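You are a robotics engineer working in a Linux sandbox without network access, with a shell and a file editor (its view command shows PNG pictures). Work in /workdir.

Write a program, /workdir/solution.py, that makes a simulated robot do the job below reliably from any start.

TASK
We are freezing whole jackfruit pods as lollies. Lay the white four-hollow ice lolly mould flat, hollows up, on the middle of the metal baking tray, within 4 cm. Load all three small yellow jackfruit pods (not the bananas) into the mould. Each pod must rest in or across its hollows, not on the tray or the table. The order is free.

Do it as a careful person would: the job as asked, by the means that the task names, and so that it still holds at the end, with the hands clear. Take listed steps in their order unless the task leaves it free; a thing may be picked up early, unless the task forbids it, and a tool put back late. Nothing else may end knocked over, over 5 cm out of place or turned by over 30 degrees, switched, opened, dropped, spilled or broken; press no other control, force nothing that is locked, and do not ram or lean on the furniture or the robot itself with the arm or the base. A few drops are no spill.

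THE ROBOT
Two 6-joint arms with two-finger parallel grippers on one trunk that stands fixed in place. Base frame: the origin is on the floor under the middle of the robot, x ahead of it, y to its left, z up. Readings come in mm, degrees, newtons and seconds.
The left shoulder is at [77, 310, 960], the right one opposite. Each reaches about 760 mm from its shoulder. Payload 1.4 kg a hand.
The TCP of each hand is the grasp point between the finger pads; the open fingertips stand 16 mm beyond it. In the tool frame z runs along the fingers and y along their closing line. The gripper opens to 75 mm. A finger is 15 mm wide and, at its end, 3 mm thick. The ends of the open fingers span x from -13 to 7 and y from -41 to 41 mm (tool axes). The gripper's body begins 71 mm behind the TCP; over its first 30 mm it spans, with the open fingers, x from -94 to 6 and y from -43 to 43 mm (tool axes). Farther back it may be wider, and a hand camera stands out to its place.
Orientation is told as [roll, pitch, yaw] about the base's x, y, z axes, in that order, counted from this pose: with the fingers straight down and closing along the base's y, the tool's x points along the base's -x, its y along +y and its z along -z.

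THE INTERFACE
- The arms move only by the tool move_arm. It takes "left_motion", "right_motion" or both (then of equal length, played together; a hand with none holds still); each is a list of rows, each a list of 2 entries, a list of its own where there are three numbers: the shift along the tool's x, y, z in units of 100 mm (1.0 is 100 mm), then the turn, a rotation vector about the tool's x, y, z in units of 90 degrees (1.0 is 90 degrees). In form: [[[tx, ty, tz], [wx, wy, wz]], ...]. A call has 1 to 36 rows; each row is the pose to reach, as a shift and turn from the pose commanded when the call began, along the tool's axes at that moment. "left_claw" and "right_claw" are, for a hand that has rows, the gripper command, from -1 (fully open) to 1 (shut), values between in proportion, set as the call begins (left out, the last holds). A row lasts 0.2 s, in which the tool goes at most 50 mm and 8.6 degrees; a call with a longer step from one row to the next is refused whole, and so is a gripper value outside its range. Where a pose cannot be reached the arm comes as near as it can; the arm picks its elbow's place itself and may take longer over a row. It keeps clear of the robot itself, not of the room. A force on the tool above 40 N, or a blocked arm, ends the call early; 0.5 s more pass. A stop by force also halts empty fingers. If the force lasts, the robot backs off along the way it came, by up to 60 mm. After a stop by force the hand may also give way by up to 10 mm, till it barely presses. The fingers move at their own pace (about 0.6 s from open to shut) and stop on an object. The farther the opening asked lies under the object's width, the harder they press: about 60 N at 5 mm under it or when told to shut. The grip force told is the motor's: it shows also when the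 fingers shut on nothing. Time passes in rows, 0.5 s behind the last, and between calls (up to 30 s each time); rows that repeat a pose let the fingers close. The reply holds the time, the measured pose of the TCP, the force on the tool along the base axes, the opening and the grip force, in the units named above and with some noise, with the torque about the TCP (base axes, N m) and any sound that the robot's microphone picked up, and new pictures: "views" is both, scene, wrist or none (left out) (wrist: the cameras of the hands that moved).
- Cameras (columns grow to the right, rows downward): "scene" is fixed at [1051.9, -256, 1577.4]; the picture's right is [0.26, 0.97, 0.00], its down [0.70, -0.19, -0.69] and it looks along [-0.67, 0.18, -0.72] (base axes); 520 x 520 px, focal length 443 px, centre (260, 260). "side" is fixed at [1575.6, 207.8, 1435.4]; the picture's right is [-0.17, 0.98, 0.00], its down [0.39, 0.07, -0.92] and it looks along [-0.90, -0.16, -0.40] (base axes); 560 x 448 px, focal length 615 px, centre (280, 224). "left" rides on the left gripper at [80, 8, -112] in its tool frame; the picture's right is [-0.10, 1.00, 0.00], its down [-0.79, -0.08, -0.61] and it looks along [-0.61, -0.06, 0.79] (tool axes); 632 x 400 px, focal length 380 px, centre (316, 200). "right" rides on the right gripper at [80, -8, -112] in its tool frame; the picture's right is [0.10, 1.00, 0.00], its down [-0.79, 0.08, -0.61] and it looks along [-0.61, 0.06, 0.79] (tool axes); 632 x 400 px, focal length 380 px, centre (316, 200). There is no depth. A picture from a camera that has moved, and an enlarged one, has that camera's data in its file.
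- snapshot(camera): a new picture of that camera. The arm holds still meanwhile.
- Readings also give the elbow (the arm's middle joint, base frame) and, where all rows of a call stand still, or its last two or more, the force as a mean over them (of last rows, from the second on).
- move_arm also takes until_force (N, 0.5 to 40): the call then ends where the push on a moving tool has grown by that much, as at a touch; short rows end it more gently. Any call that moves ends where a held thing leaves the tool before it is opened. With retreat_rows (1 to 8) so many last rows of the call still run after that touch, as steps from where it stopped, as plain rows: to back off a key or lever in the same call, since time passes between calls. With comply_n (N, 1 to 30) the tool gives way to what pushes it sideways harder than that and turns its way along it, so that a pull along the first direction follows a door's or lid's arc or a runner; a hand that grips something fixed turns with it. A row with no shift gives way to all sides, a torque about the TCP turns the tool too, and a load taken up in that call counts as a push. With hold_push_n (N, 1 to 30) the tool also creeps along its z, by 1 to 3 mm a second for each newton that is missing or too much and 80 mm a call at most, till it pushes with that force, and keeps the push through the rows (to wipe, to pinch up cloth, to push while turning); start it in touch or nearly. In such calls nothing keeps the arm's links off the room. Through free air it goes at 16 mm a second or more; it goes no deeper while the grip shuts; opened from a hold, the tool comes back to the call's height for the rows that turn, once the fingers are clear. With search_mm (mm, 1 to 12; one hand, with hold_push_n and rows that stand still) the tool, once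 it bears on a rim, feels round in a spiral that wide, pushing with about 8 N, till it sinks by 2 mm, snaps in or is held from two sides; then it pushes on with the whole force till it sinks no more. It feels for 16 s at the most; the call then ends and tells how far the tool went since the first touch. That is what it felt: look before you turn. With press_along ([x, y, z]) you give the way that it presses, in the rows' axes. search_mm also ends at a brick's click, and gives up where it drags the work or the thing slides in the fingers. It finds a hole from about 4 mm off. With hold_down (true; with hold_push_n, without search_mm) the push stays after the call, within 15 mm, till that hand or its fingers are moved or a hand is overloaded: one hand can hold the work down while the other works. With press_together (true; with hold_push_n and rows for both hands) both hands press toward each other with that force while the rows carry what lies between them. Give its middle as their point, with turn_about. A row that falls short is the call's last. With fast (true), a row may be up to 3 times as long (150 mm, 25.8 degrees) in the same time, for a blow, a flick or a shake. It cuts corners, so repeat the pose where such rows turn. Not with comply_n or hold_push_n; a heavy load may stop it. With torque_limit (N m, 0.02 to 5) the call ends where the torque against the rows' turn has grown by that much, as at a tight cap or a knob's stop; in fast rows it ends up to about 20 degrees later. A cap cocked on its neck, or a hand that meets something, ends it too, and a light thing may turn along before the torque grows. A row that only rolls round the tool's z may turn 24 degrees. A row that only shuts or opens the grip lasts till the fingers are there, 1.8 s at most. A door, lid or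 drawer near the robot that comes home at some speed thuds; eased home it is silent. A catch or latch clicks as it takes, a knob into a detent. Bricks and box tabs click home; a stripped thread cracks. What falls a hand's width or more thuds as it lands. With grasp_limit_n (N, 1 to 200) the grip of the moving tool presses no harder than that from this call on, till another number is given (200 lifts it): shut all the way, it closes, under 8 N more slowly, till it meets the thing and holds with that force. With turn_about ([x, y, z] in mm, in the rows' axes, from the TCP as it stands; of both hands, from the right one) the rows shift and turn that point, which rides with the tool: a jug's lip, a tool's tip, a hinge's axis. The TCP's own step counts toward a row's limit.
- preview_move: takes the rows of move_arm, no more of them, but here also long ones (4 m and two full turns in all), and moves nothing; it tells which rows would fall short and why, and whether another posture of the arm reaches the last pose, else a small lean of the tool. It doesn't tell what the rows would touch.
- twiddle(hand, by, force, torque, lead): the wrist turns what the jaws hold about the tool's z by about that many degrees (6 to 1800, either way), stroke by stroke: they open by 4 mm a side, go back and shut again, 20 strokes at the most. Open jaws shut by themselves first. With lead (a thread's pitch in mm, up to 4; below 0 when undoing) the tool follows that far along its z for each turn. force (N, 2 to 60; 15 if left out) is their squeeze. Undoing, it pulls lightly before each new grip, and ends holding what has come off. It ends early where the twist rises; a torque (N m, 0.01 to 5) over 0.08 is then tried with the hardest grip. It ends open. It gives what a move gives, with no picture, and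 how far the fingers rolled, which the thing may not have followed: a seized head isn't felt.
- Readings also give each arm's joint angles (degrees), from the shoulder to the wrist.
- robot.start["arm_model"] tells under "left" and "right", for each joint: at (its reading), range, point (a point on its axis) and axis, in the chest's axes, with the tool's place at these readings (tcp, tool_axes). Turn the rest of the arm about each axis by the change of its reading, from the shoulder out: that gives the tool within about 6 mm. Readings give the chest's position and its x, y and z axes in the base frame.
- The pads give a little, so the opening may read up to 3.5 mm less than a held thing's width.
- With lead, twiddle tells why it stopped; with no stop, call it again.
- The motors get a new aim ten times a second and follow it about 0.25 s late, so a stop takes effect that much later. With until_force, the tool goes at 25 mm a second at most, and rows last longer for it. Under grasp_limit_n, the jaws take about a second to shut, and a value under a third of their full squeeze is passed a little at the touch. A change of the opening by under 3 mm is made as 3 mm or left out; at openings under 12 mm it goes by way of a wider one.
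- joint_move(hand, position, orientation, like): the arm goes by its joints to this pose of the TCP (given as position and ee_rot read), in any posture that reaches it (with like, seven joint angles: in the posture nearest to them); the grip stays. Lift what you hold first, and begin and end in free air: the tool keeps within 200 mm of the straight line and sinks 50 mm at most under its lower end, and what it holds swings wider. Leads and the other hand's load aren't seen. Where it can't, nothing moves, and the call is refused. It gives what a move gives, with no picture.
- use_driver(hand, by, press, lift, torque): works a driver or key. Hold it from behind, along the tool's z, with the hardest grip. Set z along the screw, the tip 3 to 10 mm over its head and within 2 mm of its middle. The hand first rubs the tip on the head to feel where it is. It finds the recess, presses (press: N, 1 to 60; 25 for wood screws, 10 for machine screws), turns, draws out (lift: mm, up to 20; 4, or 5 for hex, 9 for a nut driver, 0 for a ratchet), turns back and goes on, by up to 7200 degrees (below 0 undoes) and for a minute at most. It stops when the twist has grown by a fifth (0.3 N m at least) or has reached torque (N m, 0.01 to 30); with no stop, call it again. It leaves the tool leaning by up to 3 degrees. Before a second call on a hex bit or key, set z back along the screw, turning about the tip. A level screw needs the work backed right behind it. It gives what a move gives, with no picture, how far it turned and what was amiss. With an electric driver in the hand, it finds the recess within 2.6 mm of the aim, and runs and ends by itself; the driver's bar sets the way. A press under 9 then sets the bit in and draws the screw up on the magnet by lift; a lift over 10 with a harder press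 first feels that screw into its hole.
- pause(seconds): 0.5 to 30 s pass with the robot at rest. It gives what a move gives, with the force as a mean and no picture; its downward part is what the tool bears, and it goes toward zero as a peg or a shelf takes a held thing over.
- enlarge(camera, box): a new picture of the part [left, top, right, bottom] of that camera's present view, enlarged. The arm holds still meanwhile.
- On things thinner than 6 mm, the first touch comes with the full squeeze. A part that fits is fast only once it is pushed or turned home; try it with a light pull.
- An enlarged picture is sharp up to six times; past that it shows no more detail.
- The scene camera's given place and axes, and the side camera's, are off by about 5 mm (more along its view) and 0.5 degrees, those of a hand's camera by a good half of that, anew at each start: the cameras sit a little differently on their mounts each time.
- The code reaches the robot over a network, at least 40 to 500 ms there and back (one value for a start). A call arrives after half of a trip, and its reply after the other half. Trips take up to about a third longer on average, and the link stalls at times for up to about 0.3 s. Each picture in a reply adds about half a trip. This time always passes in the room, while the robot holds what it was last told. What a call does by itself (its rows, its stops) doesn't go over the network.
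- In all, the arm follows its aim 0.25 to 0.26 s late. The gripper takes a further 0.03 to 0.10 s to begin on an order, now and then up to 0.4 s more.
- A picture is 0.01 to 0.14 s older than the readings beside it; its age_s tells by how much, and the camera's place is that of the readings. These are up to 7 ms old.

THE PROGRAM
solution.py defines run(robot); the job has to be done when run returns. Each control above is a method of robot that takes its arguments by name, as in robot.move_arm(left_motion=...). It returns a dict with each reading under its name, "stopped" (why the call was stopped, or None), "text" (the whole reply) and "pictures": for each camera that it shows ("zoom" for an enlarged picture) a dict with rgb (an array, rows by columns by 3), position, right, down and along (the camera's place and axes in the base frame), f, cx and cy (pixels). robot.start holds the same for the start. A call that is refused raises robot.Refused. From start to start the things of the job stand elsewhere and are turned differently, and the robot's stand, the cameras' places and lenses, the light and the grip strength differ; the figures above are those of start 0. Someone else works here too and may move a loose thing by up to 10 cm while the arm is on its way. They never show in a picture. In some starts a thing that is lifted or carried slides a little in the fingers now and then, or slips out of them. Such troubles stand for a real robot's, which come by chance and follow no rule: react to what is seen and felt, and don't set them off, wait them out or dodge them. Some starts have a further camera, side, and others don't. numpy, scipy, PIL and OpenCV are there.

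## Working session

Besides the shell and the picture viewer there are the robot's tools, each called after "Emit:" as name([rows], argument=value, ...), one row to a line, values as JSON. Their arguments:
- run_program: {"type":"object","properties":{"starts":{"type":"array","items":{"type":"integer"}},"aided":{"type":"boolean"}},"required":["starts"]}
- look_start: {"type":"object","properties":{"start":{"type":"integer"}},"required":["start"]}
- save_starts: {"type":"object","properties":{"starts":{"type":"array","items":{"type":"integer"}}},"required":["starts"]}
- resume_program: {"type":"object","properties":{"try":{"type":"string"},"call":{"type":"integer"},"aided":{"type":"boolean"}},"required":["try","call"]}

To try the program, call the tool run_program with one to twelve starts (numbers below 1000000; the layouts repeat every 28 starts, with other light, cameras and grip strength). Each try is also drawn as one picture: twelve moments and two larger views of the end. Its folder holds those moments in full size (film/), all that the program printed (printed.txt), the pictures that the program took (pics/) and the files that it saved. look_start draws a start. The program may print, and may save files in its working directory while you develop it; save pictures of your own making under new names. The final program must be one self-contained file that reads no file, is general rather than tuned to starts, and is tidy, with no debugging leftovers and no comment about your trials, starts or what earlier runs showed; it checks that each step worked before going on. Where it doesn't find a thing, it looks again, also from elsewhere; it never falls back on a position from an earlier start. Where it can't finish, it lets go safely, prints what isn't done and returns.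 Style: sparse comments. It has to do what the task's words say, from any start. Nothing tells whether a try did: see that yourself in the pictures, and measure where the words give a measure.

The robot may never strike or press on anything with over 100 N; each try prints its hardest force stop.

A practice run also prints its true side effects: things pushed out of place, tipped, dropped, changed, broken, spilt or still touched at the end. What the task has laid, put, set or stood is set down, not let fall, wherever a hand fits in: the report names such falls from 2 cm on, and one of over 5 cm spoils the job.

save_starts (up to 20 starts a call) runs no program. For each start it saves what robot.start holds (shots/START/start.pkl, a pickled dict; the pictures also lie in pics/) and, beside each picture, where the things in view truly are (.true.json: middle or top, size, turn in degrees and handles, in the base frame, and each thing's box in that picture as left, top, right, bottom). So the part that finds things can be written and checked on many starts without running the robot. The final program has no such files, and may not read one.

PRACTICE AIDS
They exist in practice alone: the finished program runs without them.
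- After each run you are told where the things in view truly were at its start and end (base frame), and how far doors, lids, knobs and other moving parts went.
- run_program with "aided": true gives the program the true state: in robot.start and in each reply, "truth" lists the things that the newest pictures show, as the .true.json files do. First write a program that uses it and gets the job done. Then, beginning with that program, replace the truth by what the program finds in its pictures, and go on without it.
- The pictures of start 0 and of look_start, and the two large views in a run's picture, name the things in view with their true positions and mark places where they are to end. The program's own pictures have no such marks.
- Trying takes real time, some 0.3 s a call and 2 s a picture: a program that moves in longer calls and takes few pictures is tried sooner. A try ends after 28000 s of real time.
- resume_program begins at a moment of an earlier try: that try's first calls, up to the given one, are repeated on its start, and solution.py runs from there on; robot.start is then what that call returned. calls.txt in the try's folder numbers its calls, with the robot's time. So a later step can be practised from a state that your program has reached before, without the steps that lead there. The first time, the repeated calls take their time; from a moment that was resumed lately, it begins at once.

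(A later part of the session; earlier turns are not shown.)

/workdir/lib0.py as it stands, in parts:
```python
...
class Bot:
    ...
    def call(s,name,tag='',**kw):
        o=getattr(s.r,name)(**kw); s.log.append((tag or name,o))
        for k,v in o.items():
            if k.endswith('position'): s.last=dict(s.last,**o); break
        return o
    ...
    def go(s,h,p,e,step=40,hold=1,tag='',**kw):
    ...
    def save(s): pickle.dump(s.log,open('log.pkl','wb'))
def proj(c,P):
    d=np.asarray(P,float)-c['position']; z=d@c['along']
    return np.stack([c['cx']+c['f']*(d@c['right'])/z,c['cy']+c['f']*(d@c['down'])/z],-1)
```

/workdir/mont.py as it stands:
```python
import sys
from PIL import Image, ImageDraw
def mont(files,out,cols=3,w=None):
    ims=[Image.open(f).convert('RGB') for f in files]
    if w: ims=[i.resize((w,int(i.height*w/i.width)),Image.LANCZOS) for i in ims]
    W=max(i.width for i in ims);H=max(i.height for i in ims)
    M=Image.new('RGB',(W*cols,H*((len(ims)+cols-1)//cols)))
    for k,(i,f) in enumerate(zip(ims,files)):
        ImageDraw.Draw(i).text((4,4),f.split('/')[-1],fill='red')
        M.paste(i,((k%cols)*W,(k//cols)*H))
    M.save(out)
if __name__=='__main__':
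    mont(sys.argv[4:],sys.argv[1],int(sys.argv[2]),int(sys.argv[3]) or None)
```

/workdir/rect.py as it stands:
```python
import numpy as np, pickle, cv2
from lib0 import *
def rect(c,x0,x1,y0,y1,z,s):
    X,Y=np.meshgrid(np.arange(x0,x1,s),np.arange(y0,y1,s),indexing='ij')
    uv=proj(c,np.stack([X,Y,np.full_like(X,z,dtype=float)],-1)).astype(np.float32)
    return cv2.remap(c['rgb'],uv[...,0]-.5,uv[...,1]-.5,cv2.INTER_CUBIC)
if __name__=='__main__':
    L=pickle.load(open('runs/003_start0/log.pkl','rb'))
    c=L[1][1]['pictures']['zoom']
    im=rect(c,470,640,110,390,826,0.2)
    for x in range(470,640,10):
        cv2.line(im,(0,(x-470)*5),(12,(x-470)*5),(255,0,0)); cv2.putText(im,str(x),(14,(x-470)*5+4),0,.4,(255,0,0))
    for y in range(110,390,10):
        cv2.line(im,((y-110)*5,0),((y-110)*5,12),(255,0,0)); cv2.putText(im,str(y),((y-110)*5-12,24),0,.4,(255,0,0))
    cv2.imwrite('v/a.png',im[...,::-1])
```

View /workdir/v/a.png

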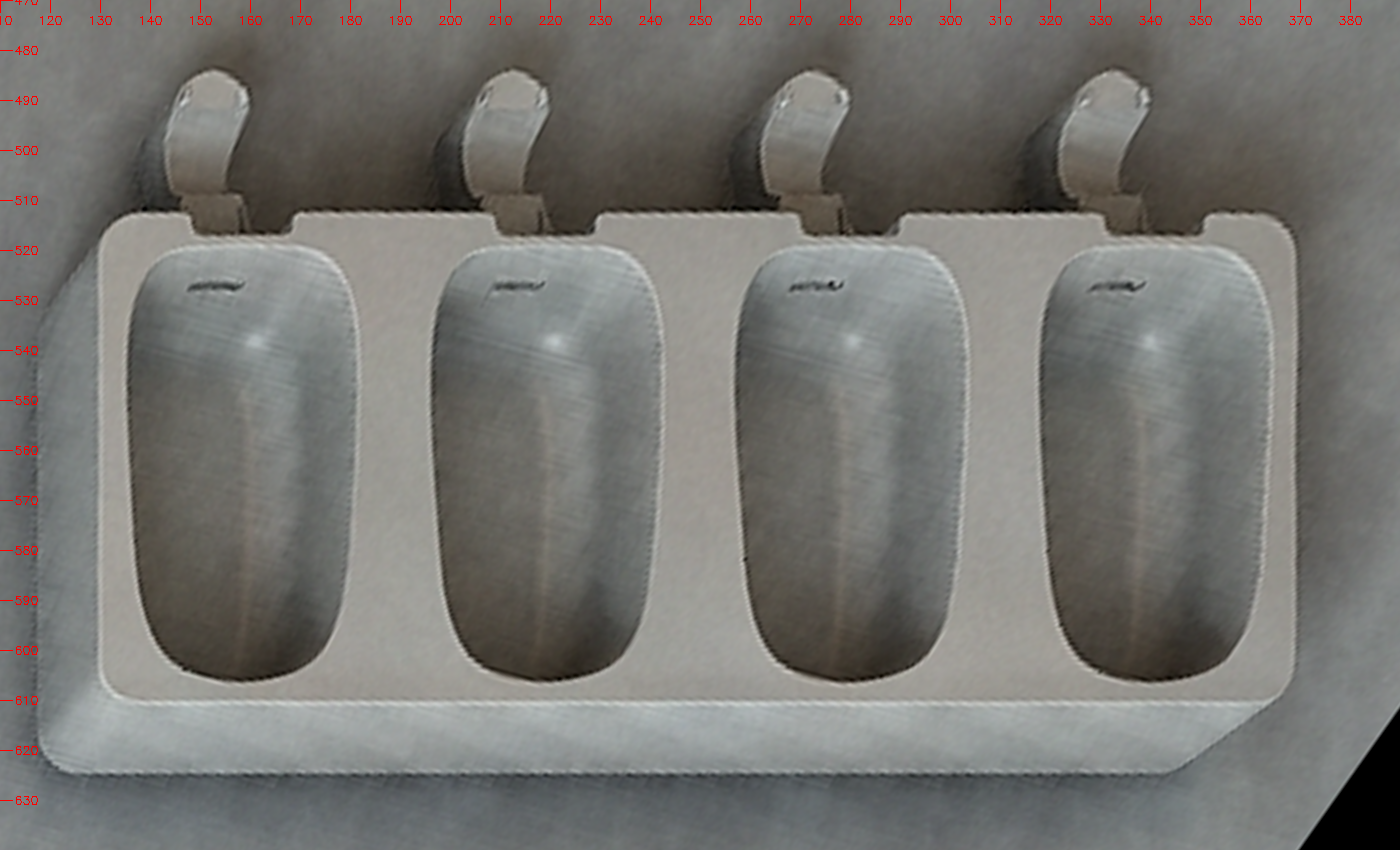

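```bash
cd /workdir; cat > outl.py <<'E'
from rect import *
from scipy.ndimage import map_coordinates, gaussian_filter
L=pickle.load(open('runs/003_start0/log.pkl','rb'))
c=L[1][1]['pictures']['zoom']
s=.2
im=rect(c,470,640,110,390,826,s).astype(float).mean(2)
im=gaussian_filter(im,1.5)
cy=[158.7,219.5,280.3,340.9]
out=[]
for t in range(0,181,10):
    rs=[]
    for y in cy:
      for sg in(1,-1):
        a,b=np.cos(np.radians(t)),np.sin(np.radians(t))
        n=3.6
        r0=(abs(a/43.7)**n+abs(b/22.5)**n)**(-1/n)
        d=np.array([a*43.7,b*22.5]); d/=np.linalg.norm(d)
        r0=(abs(d[0]/43.7)**n+abs(d[1]/22.5)**n)**(-1/n)
        r=np.arange(r0-4,r0+2.5,.1)
        v=map_coordinates(im,[(562.8+r*d[0]-470)/s,(y+sg*r*d[1]-110)/s],order=1)
        rs.append(r[np.argmax(np.gradient(v))])
    m=np.median(rs)
    print(t,np.round(rs,1),np.round(m*d+[562.8-561.5,0],1))
E
python3 outl.py
```

```text
0 [43.5 43.5 43.5 43.5 43.7 43.7 43.5 43.5] [44.8  0. ]
10 [43.4 43.6 43.3 43.5 43.3 43.6 43.3 43.5] [44.5  3.9]
20 [43.  43.2 42.9 43.2 43.  43.2 43.  43.4] [43.7  7.9]
30 [42.3 43.1 42.3 42.8 42.3 42.9 42.3 42.7] [42.  12.1]
40 [40.2 40.8 40.  41.  40.2 41.1 40.  40.7] [38.4 16. ]
50 [35.8 37.  36.  36.8 36.2 37.  36.4 36.6] [32.4 19.1]
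60 [30.4 31.8 30.4 31.5 30.3 31.6 30.8 31.3] [24.5 20.7]
70 [26.  27.  26.  26.7 25.7 26.7 26.  26.5] [16.4 21.4]
80 [22.9 23.7 22.9 23.7 22.9 23.7 22.9 23.5] [ 8.8 21.9]
90 [22.  22.8 22.2 22.8 22.  22.8 22.2 22.6] [ 1.3 22.4]
100 [23.5 24.6 23.9 24.6 23.7 24.6 23.9 24.4] [-6.5 22.8]
110 [28.  28.9 27.8 28.7 27.8 28.9 27.7 28.4] [-15.  23.]
120 [33.7 34.8 33.3 34.5 33.6 35.  34.6 34.3] [-24.4  22.9]
130 [39.9 40.5 39.3 40.4 39.9 40.6 39.8 40.4] [-32.9  21. ]
140 [42.7 43.9 43.  43.7 42.8 44.  42.7 43.7] [-38.5  17.2]
150 [44.1 44.3 44.2 44.2 43.9 44.3 44.1 44.2] [-41.   12.6]
160 [43.6 43.6 43.4 43.4 43.6 43.4 43.4 43.2] [-41.4   8. ]
170 [43.1 43.3 44.9 43.4 42.9 43.2 43.1 43.3] [-41.7   3.9]
180 [43.1 43.1 42.9 42.9 43.1 43.1 43.1 43.1] [-41.8   0. ]
```

```bash
cd /workdir; cat > vis0.py <<'E'
import numpy as np, cv2
from scipy.spatial.transform import Rotation as Rot
from scipy.ndimage import map_coordinates, gaussian_filter1d
from scipy.interpolate import splprep, splev
from lib0 import proj
HALF=[(45.0,0),(44.6,3.9),(43.8,7.9),(42.1,12.1),(38.5,16),(32.4,19.1),(24.5,20.7),(16.4,21.5),(8.8,22),(1.3,22.4),(-6.5,22.8),(-15,23),(-24.4,22.9),(-32.9,21),(-38.5,17.2),(-41.2,12.6),(-41.8,8),(-42,3.9),(-42,0)]
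PITCH=60.8
def mould_edges(step=3.):
    h=np.array(HALF); c=np.r_[h,h[-2::-1]*[1,-1]]
    tck,_=splprep(c.T,s=0,per=True)
    u=np.linspace(0,1,int(230/step),endpoint=False)
    p=np.array(splev(u,tck)).T; t=np.array(splev(u,tck,der=1)).T; t/=np.linalg.norm(t,axis=1)[:,None]
    n=np.c_[t[:,1],-t[:,0]]
    P=[p+[0,(k-1.5)*PITCH] for k in range(4)]; N=[n]*4
    b=np.arange(-110,111,step); a=np.arange(-40,41,step)
    near=b[np.abs(np.abs(np.abs(b)-PITCH)-PITCH/2)>12]
    for q,m in((np.c_[b*0+49,b],(-1,0)),(np.c_[near*0-49,near],(1,0)),(np.c_[a,a*0+120.3],(0,-1)),(np.c_[a,a*0-120.3],(0,1))):
        P.append(q);N.append(np.tile(m,(len(q),1)))
    P=np.vstack(P);N=np.vstack(N)
    return np.c_[P,P[:,0]*0],np.c_[N,N[:,0]*0]
def fit(c,P,N,p,R,mask=None,ranges=(24,16,10,6,4,3,3),sig=(100,100,100,1,1,1)):
    g=np.log(c['rgb'].astype(np.float32).mean(2)+12); g=cv2.GaussianBlur(g,(0,0),.7)
    H,W=g.shape; tot=np.zeros(6)
    for rg in ranges:
        X=P@R.T+p; uv=proj(c,X); n=proj(c,X+N@R.T*.1)-uv
        T=np.cross(N,[0,0,1.])@R.T; t=proj(c,X+T*.1)-uv; m=np.c_[t[:,1],-t[:,0]]; m/=np.linalg.norm(m,axis=1)[:,None]; m*=np.sign((m*n).sum(1))[:,None]
        s=np.arange(-rg-2,rg+2.01,.5)
        S=uv[:,None]+s[None,:,None]*m[:,None]
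        v=map_coordinates(g,[S[...,1]-.5,S[...,0]-.5],order=1,mode='nearest')
        ok=(S[...,0]>2)&(S[...,0]<W-2)&(S[...,1]>2)&(S[...,1]<H-2)
        if mask is not None: ok&=map_coordinates(mask,[S[...,1],S[...,0]],order=0,mode='nearest')==0
        d=gaussian_filter1d(v,1.2,axis=1,order=1)*2*ok
        k=np.argmax((d*np.exp(-.5*(s/rg)**2))[:,2:-2],1)+2; i=np.arange(len(k))
        a,b,e=d[i,k-1],d[i,k],d[i,k+1]
        off=s[k]+.5*np.clip(.5*(a-e)/np.minimum(a-2*b+e,-1e-6),-1,1)
        vis=ok[:,len(s)//2]; good=vis&(b>.015)
        J=np.zeros((len(P),6))
        for j in range(3):
            ax=np.eye(3)[j]
            J[:,j]=((proj(c,X+ax*.1)-uv)*m).sum(1)*10
            J[:,3+j]=((proj(c,X+np.cross(ax,X-p)*1e-3)-uv)*m).sum(1)*1e3
        x=np.zeros(6); Wp=np.diag(1/np.array(sig,float)**2)
        for sc in(rg,rg/2,max(rg/4,.7),max(rg/5,.6)):
            r=off-J@x; w=good*np.minimum(b/.05,1)/(1+(r/sc)**2)**2/20
            x=np.linalg.solve(J.T@(w[:,None]*J)+Wp,J.T@(w*off)-Wp@tot)
        tot+=x; p=p+x[:3]; R=Rot.from_rotvec(x[3:]).as_matrix()@R
    r=off-J@x
    return p,R,(good&(abs(r)<1)).sum()/max(vis.sum(),1),vis.sum(),np.median(abs(r[good]))
def draw(c,X,col=(255,0,0),im=None):
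    im=c['rgb'].copy() if im is None else im
    for u,v in proj(c,X):
        if 0<=u<im.shape[1] and 0<=v<im.shape[0]: im[int(v),int(u)]=col
    return im
E
cat > t1.py <<'E'
from vis0 import *; from lib0 import *
from PIL import Image
L=pickle.load(open('runs/003_start0/log.pkl','rb'))
P,N=mould_edges(); m=np.array([569,250,826.])
ims=[]
for tag,o in L:
    if tag!='view': continue
    c=o['pictures']['left']
    mask=cv2.dilate(cv2.morphologyEx((c['rgb'].max(2)<50).astype(np.uint8),cv2.MORPH_OPEN,np.ones((9,9))),np.ones((9,9)))
    best=None
    for dx in(-20,0,20):
      for dy in(-15,0,15):
        r=fit(c,P,N,m+[dx,dy,0],np.eye(3),mask,sig=(30,30,15,.08,.08,.08))
        if best is None or r[2]*r[3]>best[2]*best[3]: best=r
    p,R=best[:2]
    tcp=np.array(o['left_position']); tt=R.T@(tcp-p)+m
    print(tcp,o['left_ee_rot'],'dTCP',np.round(tt-tcp,1),'drot',np.round(Rot.from_matrix(R.T).as_rotvec(degrees=True),1),np.round(best[2:],2),o['left_joint angles'])
    ims.append(draw(c,P@R.T+p,im=draw(c,P+m,(0,0,255))))
Image.fromarray(np.vstack([np.hstack(ims[0:3]),np.hstack(ims[3:6]),np.hstack(ims[6:9])])).save('v/a.png')
E
python3 t1.py
```

```text
[ 402.3  275.6 1008.8] [-0.5, -1.0, 0.2] dTCP [-2.1 -3.9 -2.4] drot [1.  1.8 1.2] [  0.83 387.     0.5 ] [3.4, 26.0, 0.0, 65.7, 87.2, 89.6, 3.6]
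[421.1 249.5 933. ] [0.2, 0.1, 0.0] dTCP [-1.3  2.1 -3.3] drot [0.5 1.8 0.2] [  0.74 327.     0.38] [7.2, 31.2, 0.0, 75.4, 73.5, 90.2, 7.2]
[430.5 248.4 928.1] [0.2, 8.7, 0.1] dTCP [-0.6  0.5 -1.5] drot [ 0.5  1.6 -0.1] [  0.76 329.     0.41] [6.8, 43.3, 0.0, 58.9, 86.4, 89.2, 6.8]
[430.1 250.2 872.3] [0.0, 0.4, 0.1] dTCP [-2.7 -1.2 -1.6] drot [1.  2.1 1. ] [  0.8  213.     0.42] [6.8, 35.7, 0.0, 82.3, 62.4, 89.9, 6.9]
[490.6 249.8 872.9] [0.0, 0.1, 0.0] dTCP [-2.9 -0.5 -1.2] drot [0.5 2.  0.2] [  0.82 312.     0.35] [6.0, 51.2, 0.0, 55.4, 73.5, 90.0, 6.0]
[521.5 250.9 873.6] [0.1, -20.1, -0.1] dTCP [-3.2  1.7 -5.9] drot [0.5 2.4 0.4] [8.70e-01 3.99e+02 3.40e-01] [6.3, 36.6, 0.0, 80.4, 43.1, 92.2, 5.9]
[450.8 329.5 932. ] [0.3, 0.0, -50.1] dTCP [-3.  -0.8 -1.7] drot [0.2 2.  0.3] [9.70e-01 3.77e+02 3.60e-01] [0.7, 33.6, 0.0, 71.8, 74.3, 90.2, -49.5]
[450.  170.1 933.7] [-0.1, 0.0, 50.0] dTCP [-0.7  2.1 -3.6] drot [1.2 2.3 0.5] [  0.79 391.     0.49] [12.9, 36.4, 0.0, 67.0, 76.5, 89.9, 62.9]
[400.9 159.5 873.2] [0.2, -0.1, -0.1] dTCP [-3.3  5.5 -3.5] drot [1.5 1.7 0.5] [  0.87 152.     0.25] [20.2, 33.6, 0.0, 85.3, 61.0, 90.2, 20.1]
[399.7 160.6 873.7] [0.1, 0.0, -90.0] dTCP [-5.3 15.9 -2.8] drot [ 1.   0.3 -0.7] [ 0.92 38.    0.31] [28.4, 28.5, 0.0, 93.3, 58.1, 90.1, -61.6]
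```

View /workdir/v/a.png

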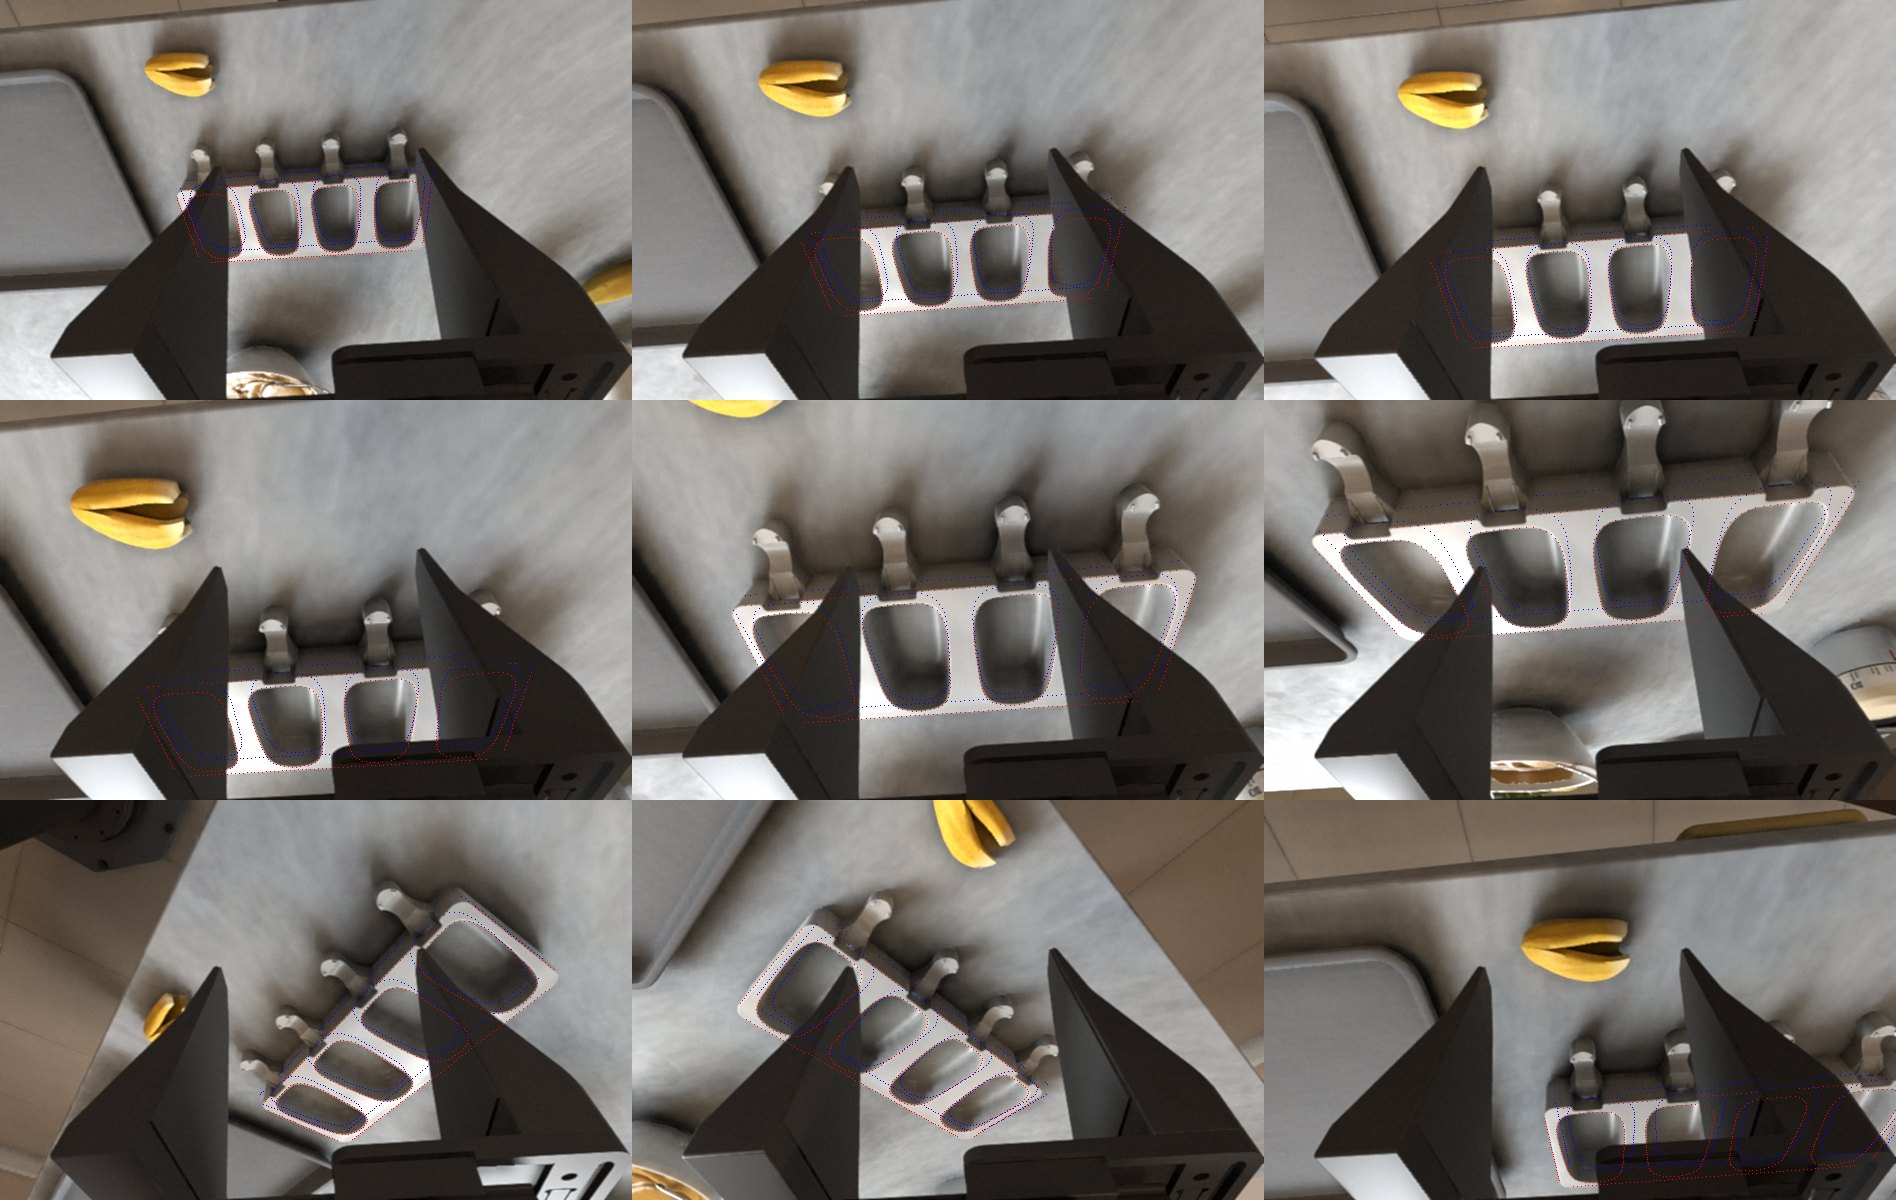

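```bash
cd /workdir; cat lib0.py > solution.py; cat >> solution.py <<'E'
def run(robot):
    b=Bot(robot)
    def zoom(cam,P,h=50):
        u,v=proj(robot.start['pictures'][cam],P)
        return b.call('enlarge',camera=cam,box=[int(u-h),int(v-h),int(u+h),int(v+h)])
    def tr(o):
        for t in o.get('truth',[]):
            if t['name']=='ice lolly mould': print('   mould',t['centre'],t['yaw'],t['tilt'],t['foot_top_z'])
    for k in range(2): b.go('left',[400,250,900],[0,0,90])
    zoom('side',[400,250,930],60)
    for k in range(2): b.go('left',[400,250,900],[0,0,0])
    zoom('side',[400,250,930],60)
    for k in range(2): b.go('left',[400,400,880],[0,0,0])
    for cl in(-1,-.5,0,.5,1):
        b.go('left',[400,400,880],[0,0,0],hold=3,left_claw=cl,views='wrist',tag='claw')
    e=[0,-22,0]
    b.go('left',[520,250,890],e,left_claw=-.3)
    for k in range(2): b.go('left',[567,250,860],e)
    b.go('left',[567,250,860],e,views='wrist',tag='view')
    b.go('left',[567,250,830],e,step=10)
    b.go('left',[567,250,830],e,step=10,views='wrist',tag='view')
    zoom('side',[567,250,830])
    o=b.go('left',[567,250,830],e,hold=6,left_claw=1,grasp_limit_n=25,views='wrist',tag='grip'); tr(o)
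    zoom('side',[567,250,830])
    o=b.go('left',[567,250,875],e,step=10,views='wrist',tag='lift'); tr(o)
    zoom('side',[567,250,850],80)
    o=b.call('pause',seconds=5); print(o['left_force'],o['left_opening'])
    o=b.go('left',[520,100,875],[0,-22,0],step=25,views='wrist',tag='lift'); tr(o)
    o=b.go('left',[548,-100,880],[0,-42,0],step=25,views='wrist',tag='lift'); tr(o)
    o=b.go('left',[548,-100,880],[0,-42,0],step=25,views='both',tag='lift'); tr(o)
    zoom('side',[520,-100,860],80)
    print(o['text'])
    b.save()
E
```

```text
(no output)
```

Emit:
run_program(starts=[0], aided=true)

```text
start 0: the program ran to its end; ended at 46 s after 29 calls; force stops 0; side effects: none; picture: runs/004_start0/film.png
truly, at the start (base frame, mm): ice lolly mould middle [551.0, 250.0, 813.0], turned -90.0 degrees; tray top [530.0, -100.0, 804.0], turned -90.0 degrees; jackfruit pod middle [439.0, -337.0, 810.0], turned 0.0 degrees; jackfruit pod middle [418.0, 161.0, 810.0], turned -90.0 degrees; jackfruit pod middle [459.0, -430.0, 811.0], turned 0.0 degrees; baking tray middle [530.0, -100.0, 809.0], turned -90.0 degrees; linen drawer middle [607.0, -295.0, 698.0], slid to 0.0 (shut 0.0, open 340.0); lolly stick middle [714.0, -385.0, 821.0], turned -87.0 degrees
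truly, at the end (base frame, mm): ice lolly mould middle [604.0, 300.0, 813.0], turned -91.0 degrees; tray top [530.0, -100.0, 804.0], turned -90.0 degrees; jackfruit pod middle [439.0, -337.0, 810.0], turned 0.0 degrees; jackfruit pod middle [418.0, 161.0, 810.0], turned -90.0 degrees; jackfruit pod middle [459.0, -430.0, 811.0], turned 0.0 degrees; baking tray middle [530.0, -100.0, 809.0], turned -90.0 degrees; linen drawer middle [607.0, -295.0, 698.0], slid to 0.0 (shut 0.0, open 340.0); lolly stick middle [714.0, -385.0, 821.0], turned -87.0 degrees; spoon middle [819.0, 196.0, 857.0], turned -50.0 degrees; lolly stick middle [734.0, -385.0, 821.0], turned -92.0 degrees; bowl middle [852.0, 157.0, 837.0], turned -90.0 degrees; saucer middle [745.0, -385.0, 810.0], turned -90.0 degrees; lolly stick middle [755.0, -385.0, 821.0], turned -88.0 degrees; lolly stick middle [776.0, -385.0, 821.0], turned -94.0 degrees
truly, parts that move: linen drawer slides from 0 (shut) to 340 (open) mm: 0 at the start, 0 to 0 on the way, 0 at the end; cutlery drawer slides from 0 (shut) to 340 (open) mm: 0 at the start, 0 to 0 on the way, 0 at the end; dial turns from 0 (shut) to 355 (open) degrees: 0 at the start, 0 to 0 on the way, 0 at the end
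1 None
claw left [400 400 880] [0, 0, 0] -> [400.6, 399.8, 880.6] [0.1, -0.1, 0.1] F [3.2, 0.5, -0.8] 0.0 46.3 None
 left [520 250 890] [0, -22, 0] -> [516.5, 250.2, 897.6] [0.2, -22.4, -0.4] F [-6.2, 0.8, -1.3] 48.8 0.1 None
 left [567 250 860] [0, -22, 0] -> [571.5, 246.7, 863.9] [0.1, -23.2, -0.1] F [-7.2, 1.1, -1.3] 48.8 0.0 None
 left [567 250 860] [0, -22, 0] -> [568.4, 251.3, 861.0] [0.0, -22.0, 0.2] F [-2.6, -0.1, 0.9] 48.8 0.0 None
view left [567 250 860] [0, -22, 0] -> [565.8, 250.5, 857.7] [0.1, -21.6, 0.1] F [-0.8, -1.1, -0.1] 48.8 0.2 None
 left [567 250 830] [0, -22, 0] -> [567.0, 250.6, 844.1] [0.0, -22.4, -0.2] F [3.0, 0.2, 7.5] 48.7 0.0 None
view left [567 250 830] [0, -22, 0] -> [566.7, 249.9, 842.8] [-0.5, -22.3, -0.1] F [-3.4, 2.0, 9.7] 48.7 0.0 None
grip left [567 250 830] [0, -22, 0] -> [570.1, 247.0, 842.7] [-0.6, -23.2, 0.1] F [0.0, -0.6, 14.4] 4.5 3.9 None
   mould [604.0, 301.0, 813.0] -91.0 0 [800.0, 826.0]
lift left [567 250 875] [0, -22, 0] -> [566.6, 250.6, 843.4] [0.3, -21.1, 0.2] F [-8.8, 1.2, 1.4] 0.0 28.0 None
   mould [604.0, 301.0, 813.0] -91.0 0 [800.0, 826.0]
[-7.9, 0.7, 2.0] 0.0
lift left [520 100 875] [0, -22, 0] -> [516.4, 103.9, 855.8] [0.7, -19.6, -0.1] F [-1.4, 0.7, -1.5] 0.0 28.1 None
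   mould [604.0, 300.0, 813.0] -91.0 0 [800.0, 826.0]
lift left [ 548 -100  880] [0, -42, 0] -> [545.4, -71.6, 887.7] [-0.5, -40.1, 0.2] F [-2.0, 2.2, 0.6] 0.0 28.1 None
   mould [604.0, 300.0, 813.0] -91.0 0 [800.0, 826.0]
lift left [ 548 -100  880] [0, -42, 0] -> [545.9, -73.6, 888.5] [-0.8, -40.3, 0.3] F [-0.7, 2.0, 1.3] 0.0 28.1 None
   mould [604.0, 300.0, 813.0] -91.0 0 [800.0, 826.0]
time: 45.3
left_position: [545.9, -73.6, 888.5]
left_ee_rot: [-0.8, -40.3, 0.3]
left_force: [-0.7, 2.0, 1.3]
left_wrist_torque: [-0.03, 0.0, -0.03]
left_opening: 0.0
left_finger_force: 28.1
left_joint angles: [42.1, 71.9, 0.0, 17.2, 58.3, 115.2, 34.6]
left_elbow: [260.9, 117.9, 1041.7]
left hand out of reach, approached as far as the arm can: row 1 (row 1: the arm is stretched; short by 13.0 mm and 1.0 degrees)
right_position: [338.8, -201.7, 981.9]
right_ee_rot: [-0.3, 0.1, 0.1]
right_force: [0.3, -1.2, -0.7]
right_wrist_torque: [0.01, 0.0, -0.01]
right_opening: 75.0
right_finger_force: 0.1
right_joint angles: [17.1, 14.5, 0.0, 87.7, 77.9, 90.3, 16.9]
right_elbow: [141.9, -275.0, 1215.9]
left joints allow a turn about the tool's z of: [0.0, -80.0]
chest position: [0.1, 0.1, 959.9]
chest axes: [[1.0, 0.0, 0.0], [0.0, 1.0, 0.0], [0.0, 0.0, 1.0]]
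```

```bash
cd /workdir; P=runs/004_start0/pics; ls $P/*.png | xargs -n1 basename | tr '\n' ' '; head -12 runs/004_start0/printed.txt; python3 mont.py v/a.png 3 0 $(ls $P/*_zoom.png | head -3); python3 mont.py v/b.png 3 0 $(ls $P/*_left.png | sed -n 2,9p)
```

```text
000_left.png 000_right.png 000_scene.png 000_side.png 003_zoom.png 007_zoom.png 010_left.png 012_left.png 013_left.png 014_left.png 015_left.png 020_left.png 023_left.png 024_zoom.png 025_left.png 027_zoom.png 028_left.png 029_zoom.png 032_left.png 033_left.png 034_left.png 034_scene.png 035_zoom.png  left [400 250 900] [0, 0, 90] -> [399.7, 252.5, 901.2] [0.1, 0.2, 90.0] F [-1.5, 0.8, -0.3] 75.0 0.0 None
 left [400 250 900] [0, 0, 90] -> [400.4, 249.0, 900.8] [-0.1, 0.0, 89.9] F [-1.5, 1.0, 1.1] 75.0 0.1 None
 left [400 250 900] [0, 0, 0] -> [397.8, 250.5, 899.3] [0.0, -0.1, 0.7] F [-3.8, 0.7, 0.2] 75.0 0.1 None
 left [400 250 900] [0, 0, 0] -> [401.2, 248.4, 900.4] [0.1, -0.1, -0.1] F [-3.7, 0.9, -1.0] 75.0 0.0 None
 left [400 400 880] [0, 0, 0] -> [399.9, 401.5, 878.2] [0.6, 0.3, -0.4] F [-2.9, -0.8, -0.4] 75.0 0.1 None
 left [400 400 880] [0, 0, 0] -> [402.0, 399.2, 880.4] [-0.3, -0.2, -0.3] F [-0.2, -0.6, 0.5] 75.0 0.0 None
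claw left [400 400 880] [0, 0, 0] -> [401.1, 399.3, 879.7] [-0.3, 0.0, 0.0] F [3.0, 0.5, 1.1] 75.0 0.0 None
claw left [400 400 880] [0, 0, 0] -> [399.7, 399.3, 878.2] [-0.1, 0.2, 0.1] F [3.3, 1.1, 0.5] 56.0 0.2 None
claw left [400 400 880] [0, 0, 0] -> [399.4, 399.5, 878.3] [-0.1, 0.3, 0.1] F [4.3, 0.8, -0.1] 38.0 0.0 None
claw left [400 400 880] [0, 0, 0] -> [398.9, 399.7, 878.8] [-0.1, 0.3, 0.1] F [0.5, 0.7, -1.7] 19.0 0.1 None
claw left [400 400 880] [0, 0, 0] -> [400.6, 399.8, 880.6] [0.1, -0.1, 0.1] F [3.2, 0.5, -0.8] 0.0 46.3 None
 left [520 250 890] [0, -22, 0] -> [516.5, 250.2, 897.6] [0.2, -22.4, -0.4] F [-6.2, 0.8, -1.3] 48.8 0.1 None
```

View /workdir/v/a.png

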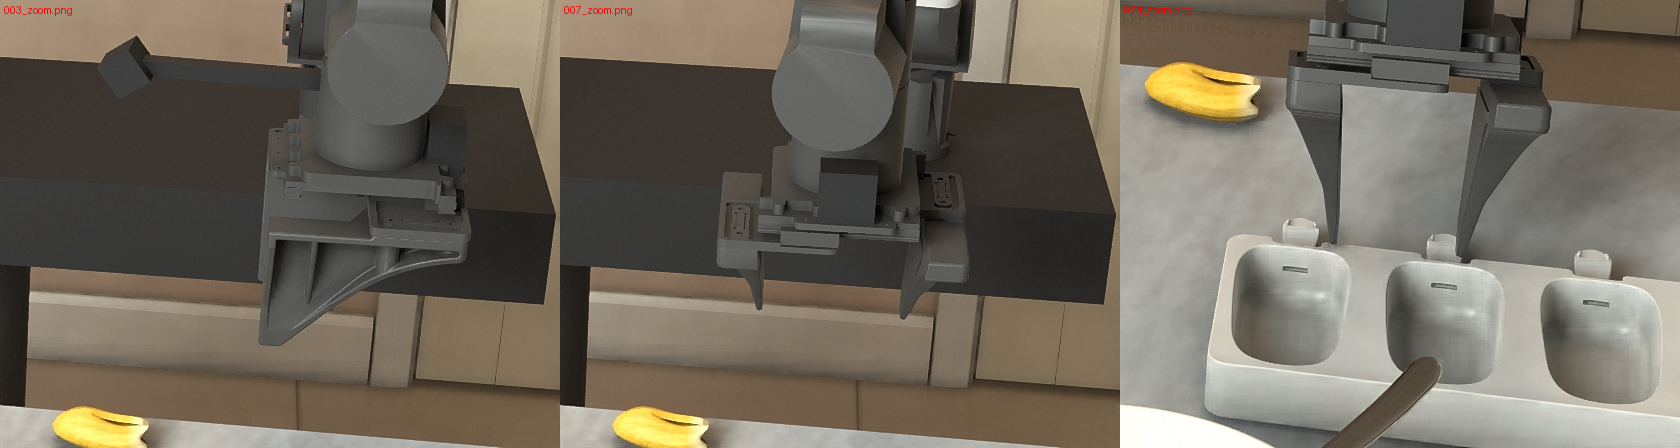

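View /workdir/v/b.png

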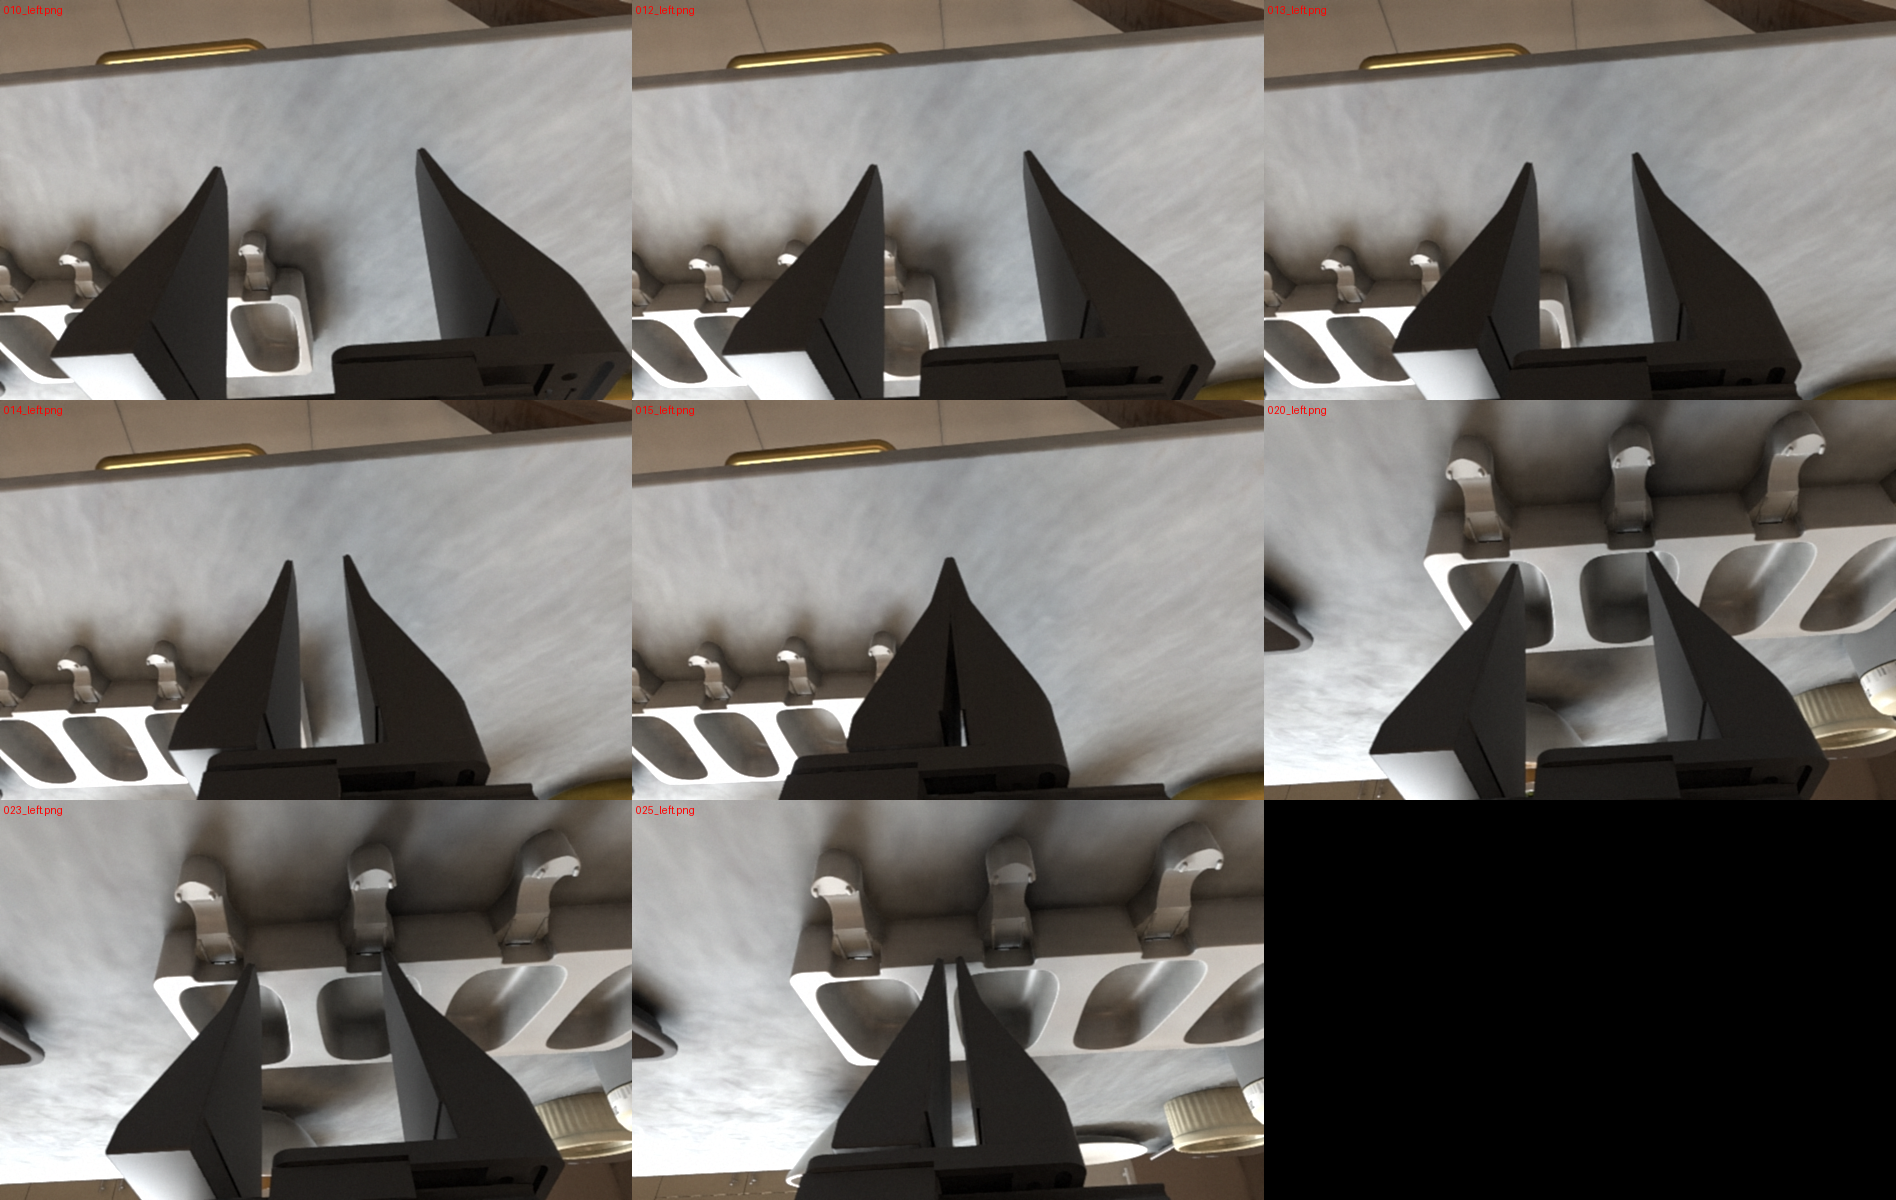

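```bash
cd /workdir; cat > t2.py <<'E'
from rect import *
import json
ims=[]
for i in (0,11,16,18,12,4):
    s=pickle.load(open(f'shots/{i}/start.pkl','rb'))
    t=[t for t in json.load(open(f'shots/{i}/pics/000_scene.true.json'))['things'] if t['name']=='baking tray'][0]['centre']
    ims.append(rect(s['pictures']['scene'],t[0]-180,t[0]+180,t[1]-230,t[1]+230,818,.8))
cv2.imwrite('v/a.png',np.vstack([np.hstack(ims[:3]),np.hstack(ims[3:])])[...,::-1])
E
python3 t2.py; python3 mont.py v/b.png 4 470 shots/{1,2,3,5,6,7,9,11}/pics/000_right.png shots/{2,3,6,35}/pics/000_left.png shots/{2,6,7,11}/pics/000_side.png
```

```text
(no output)
```

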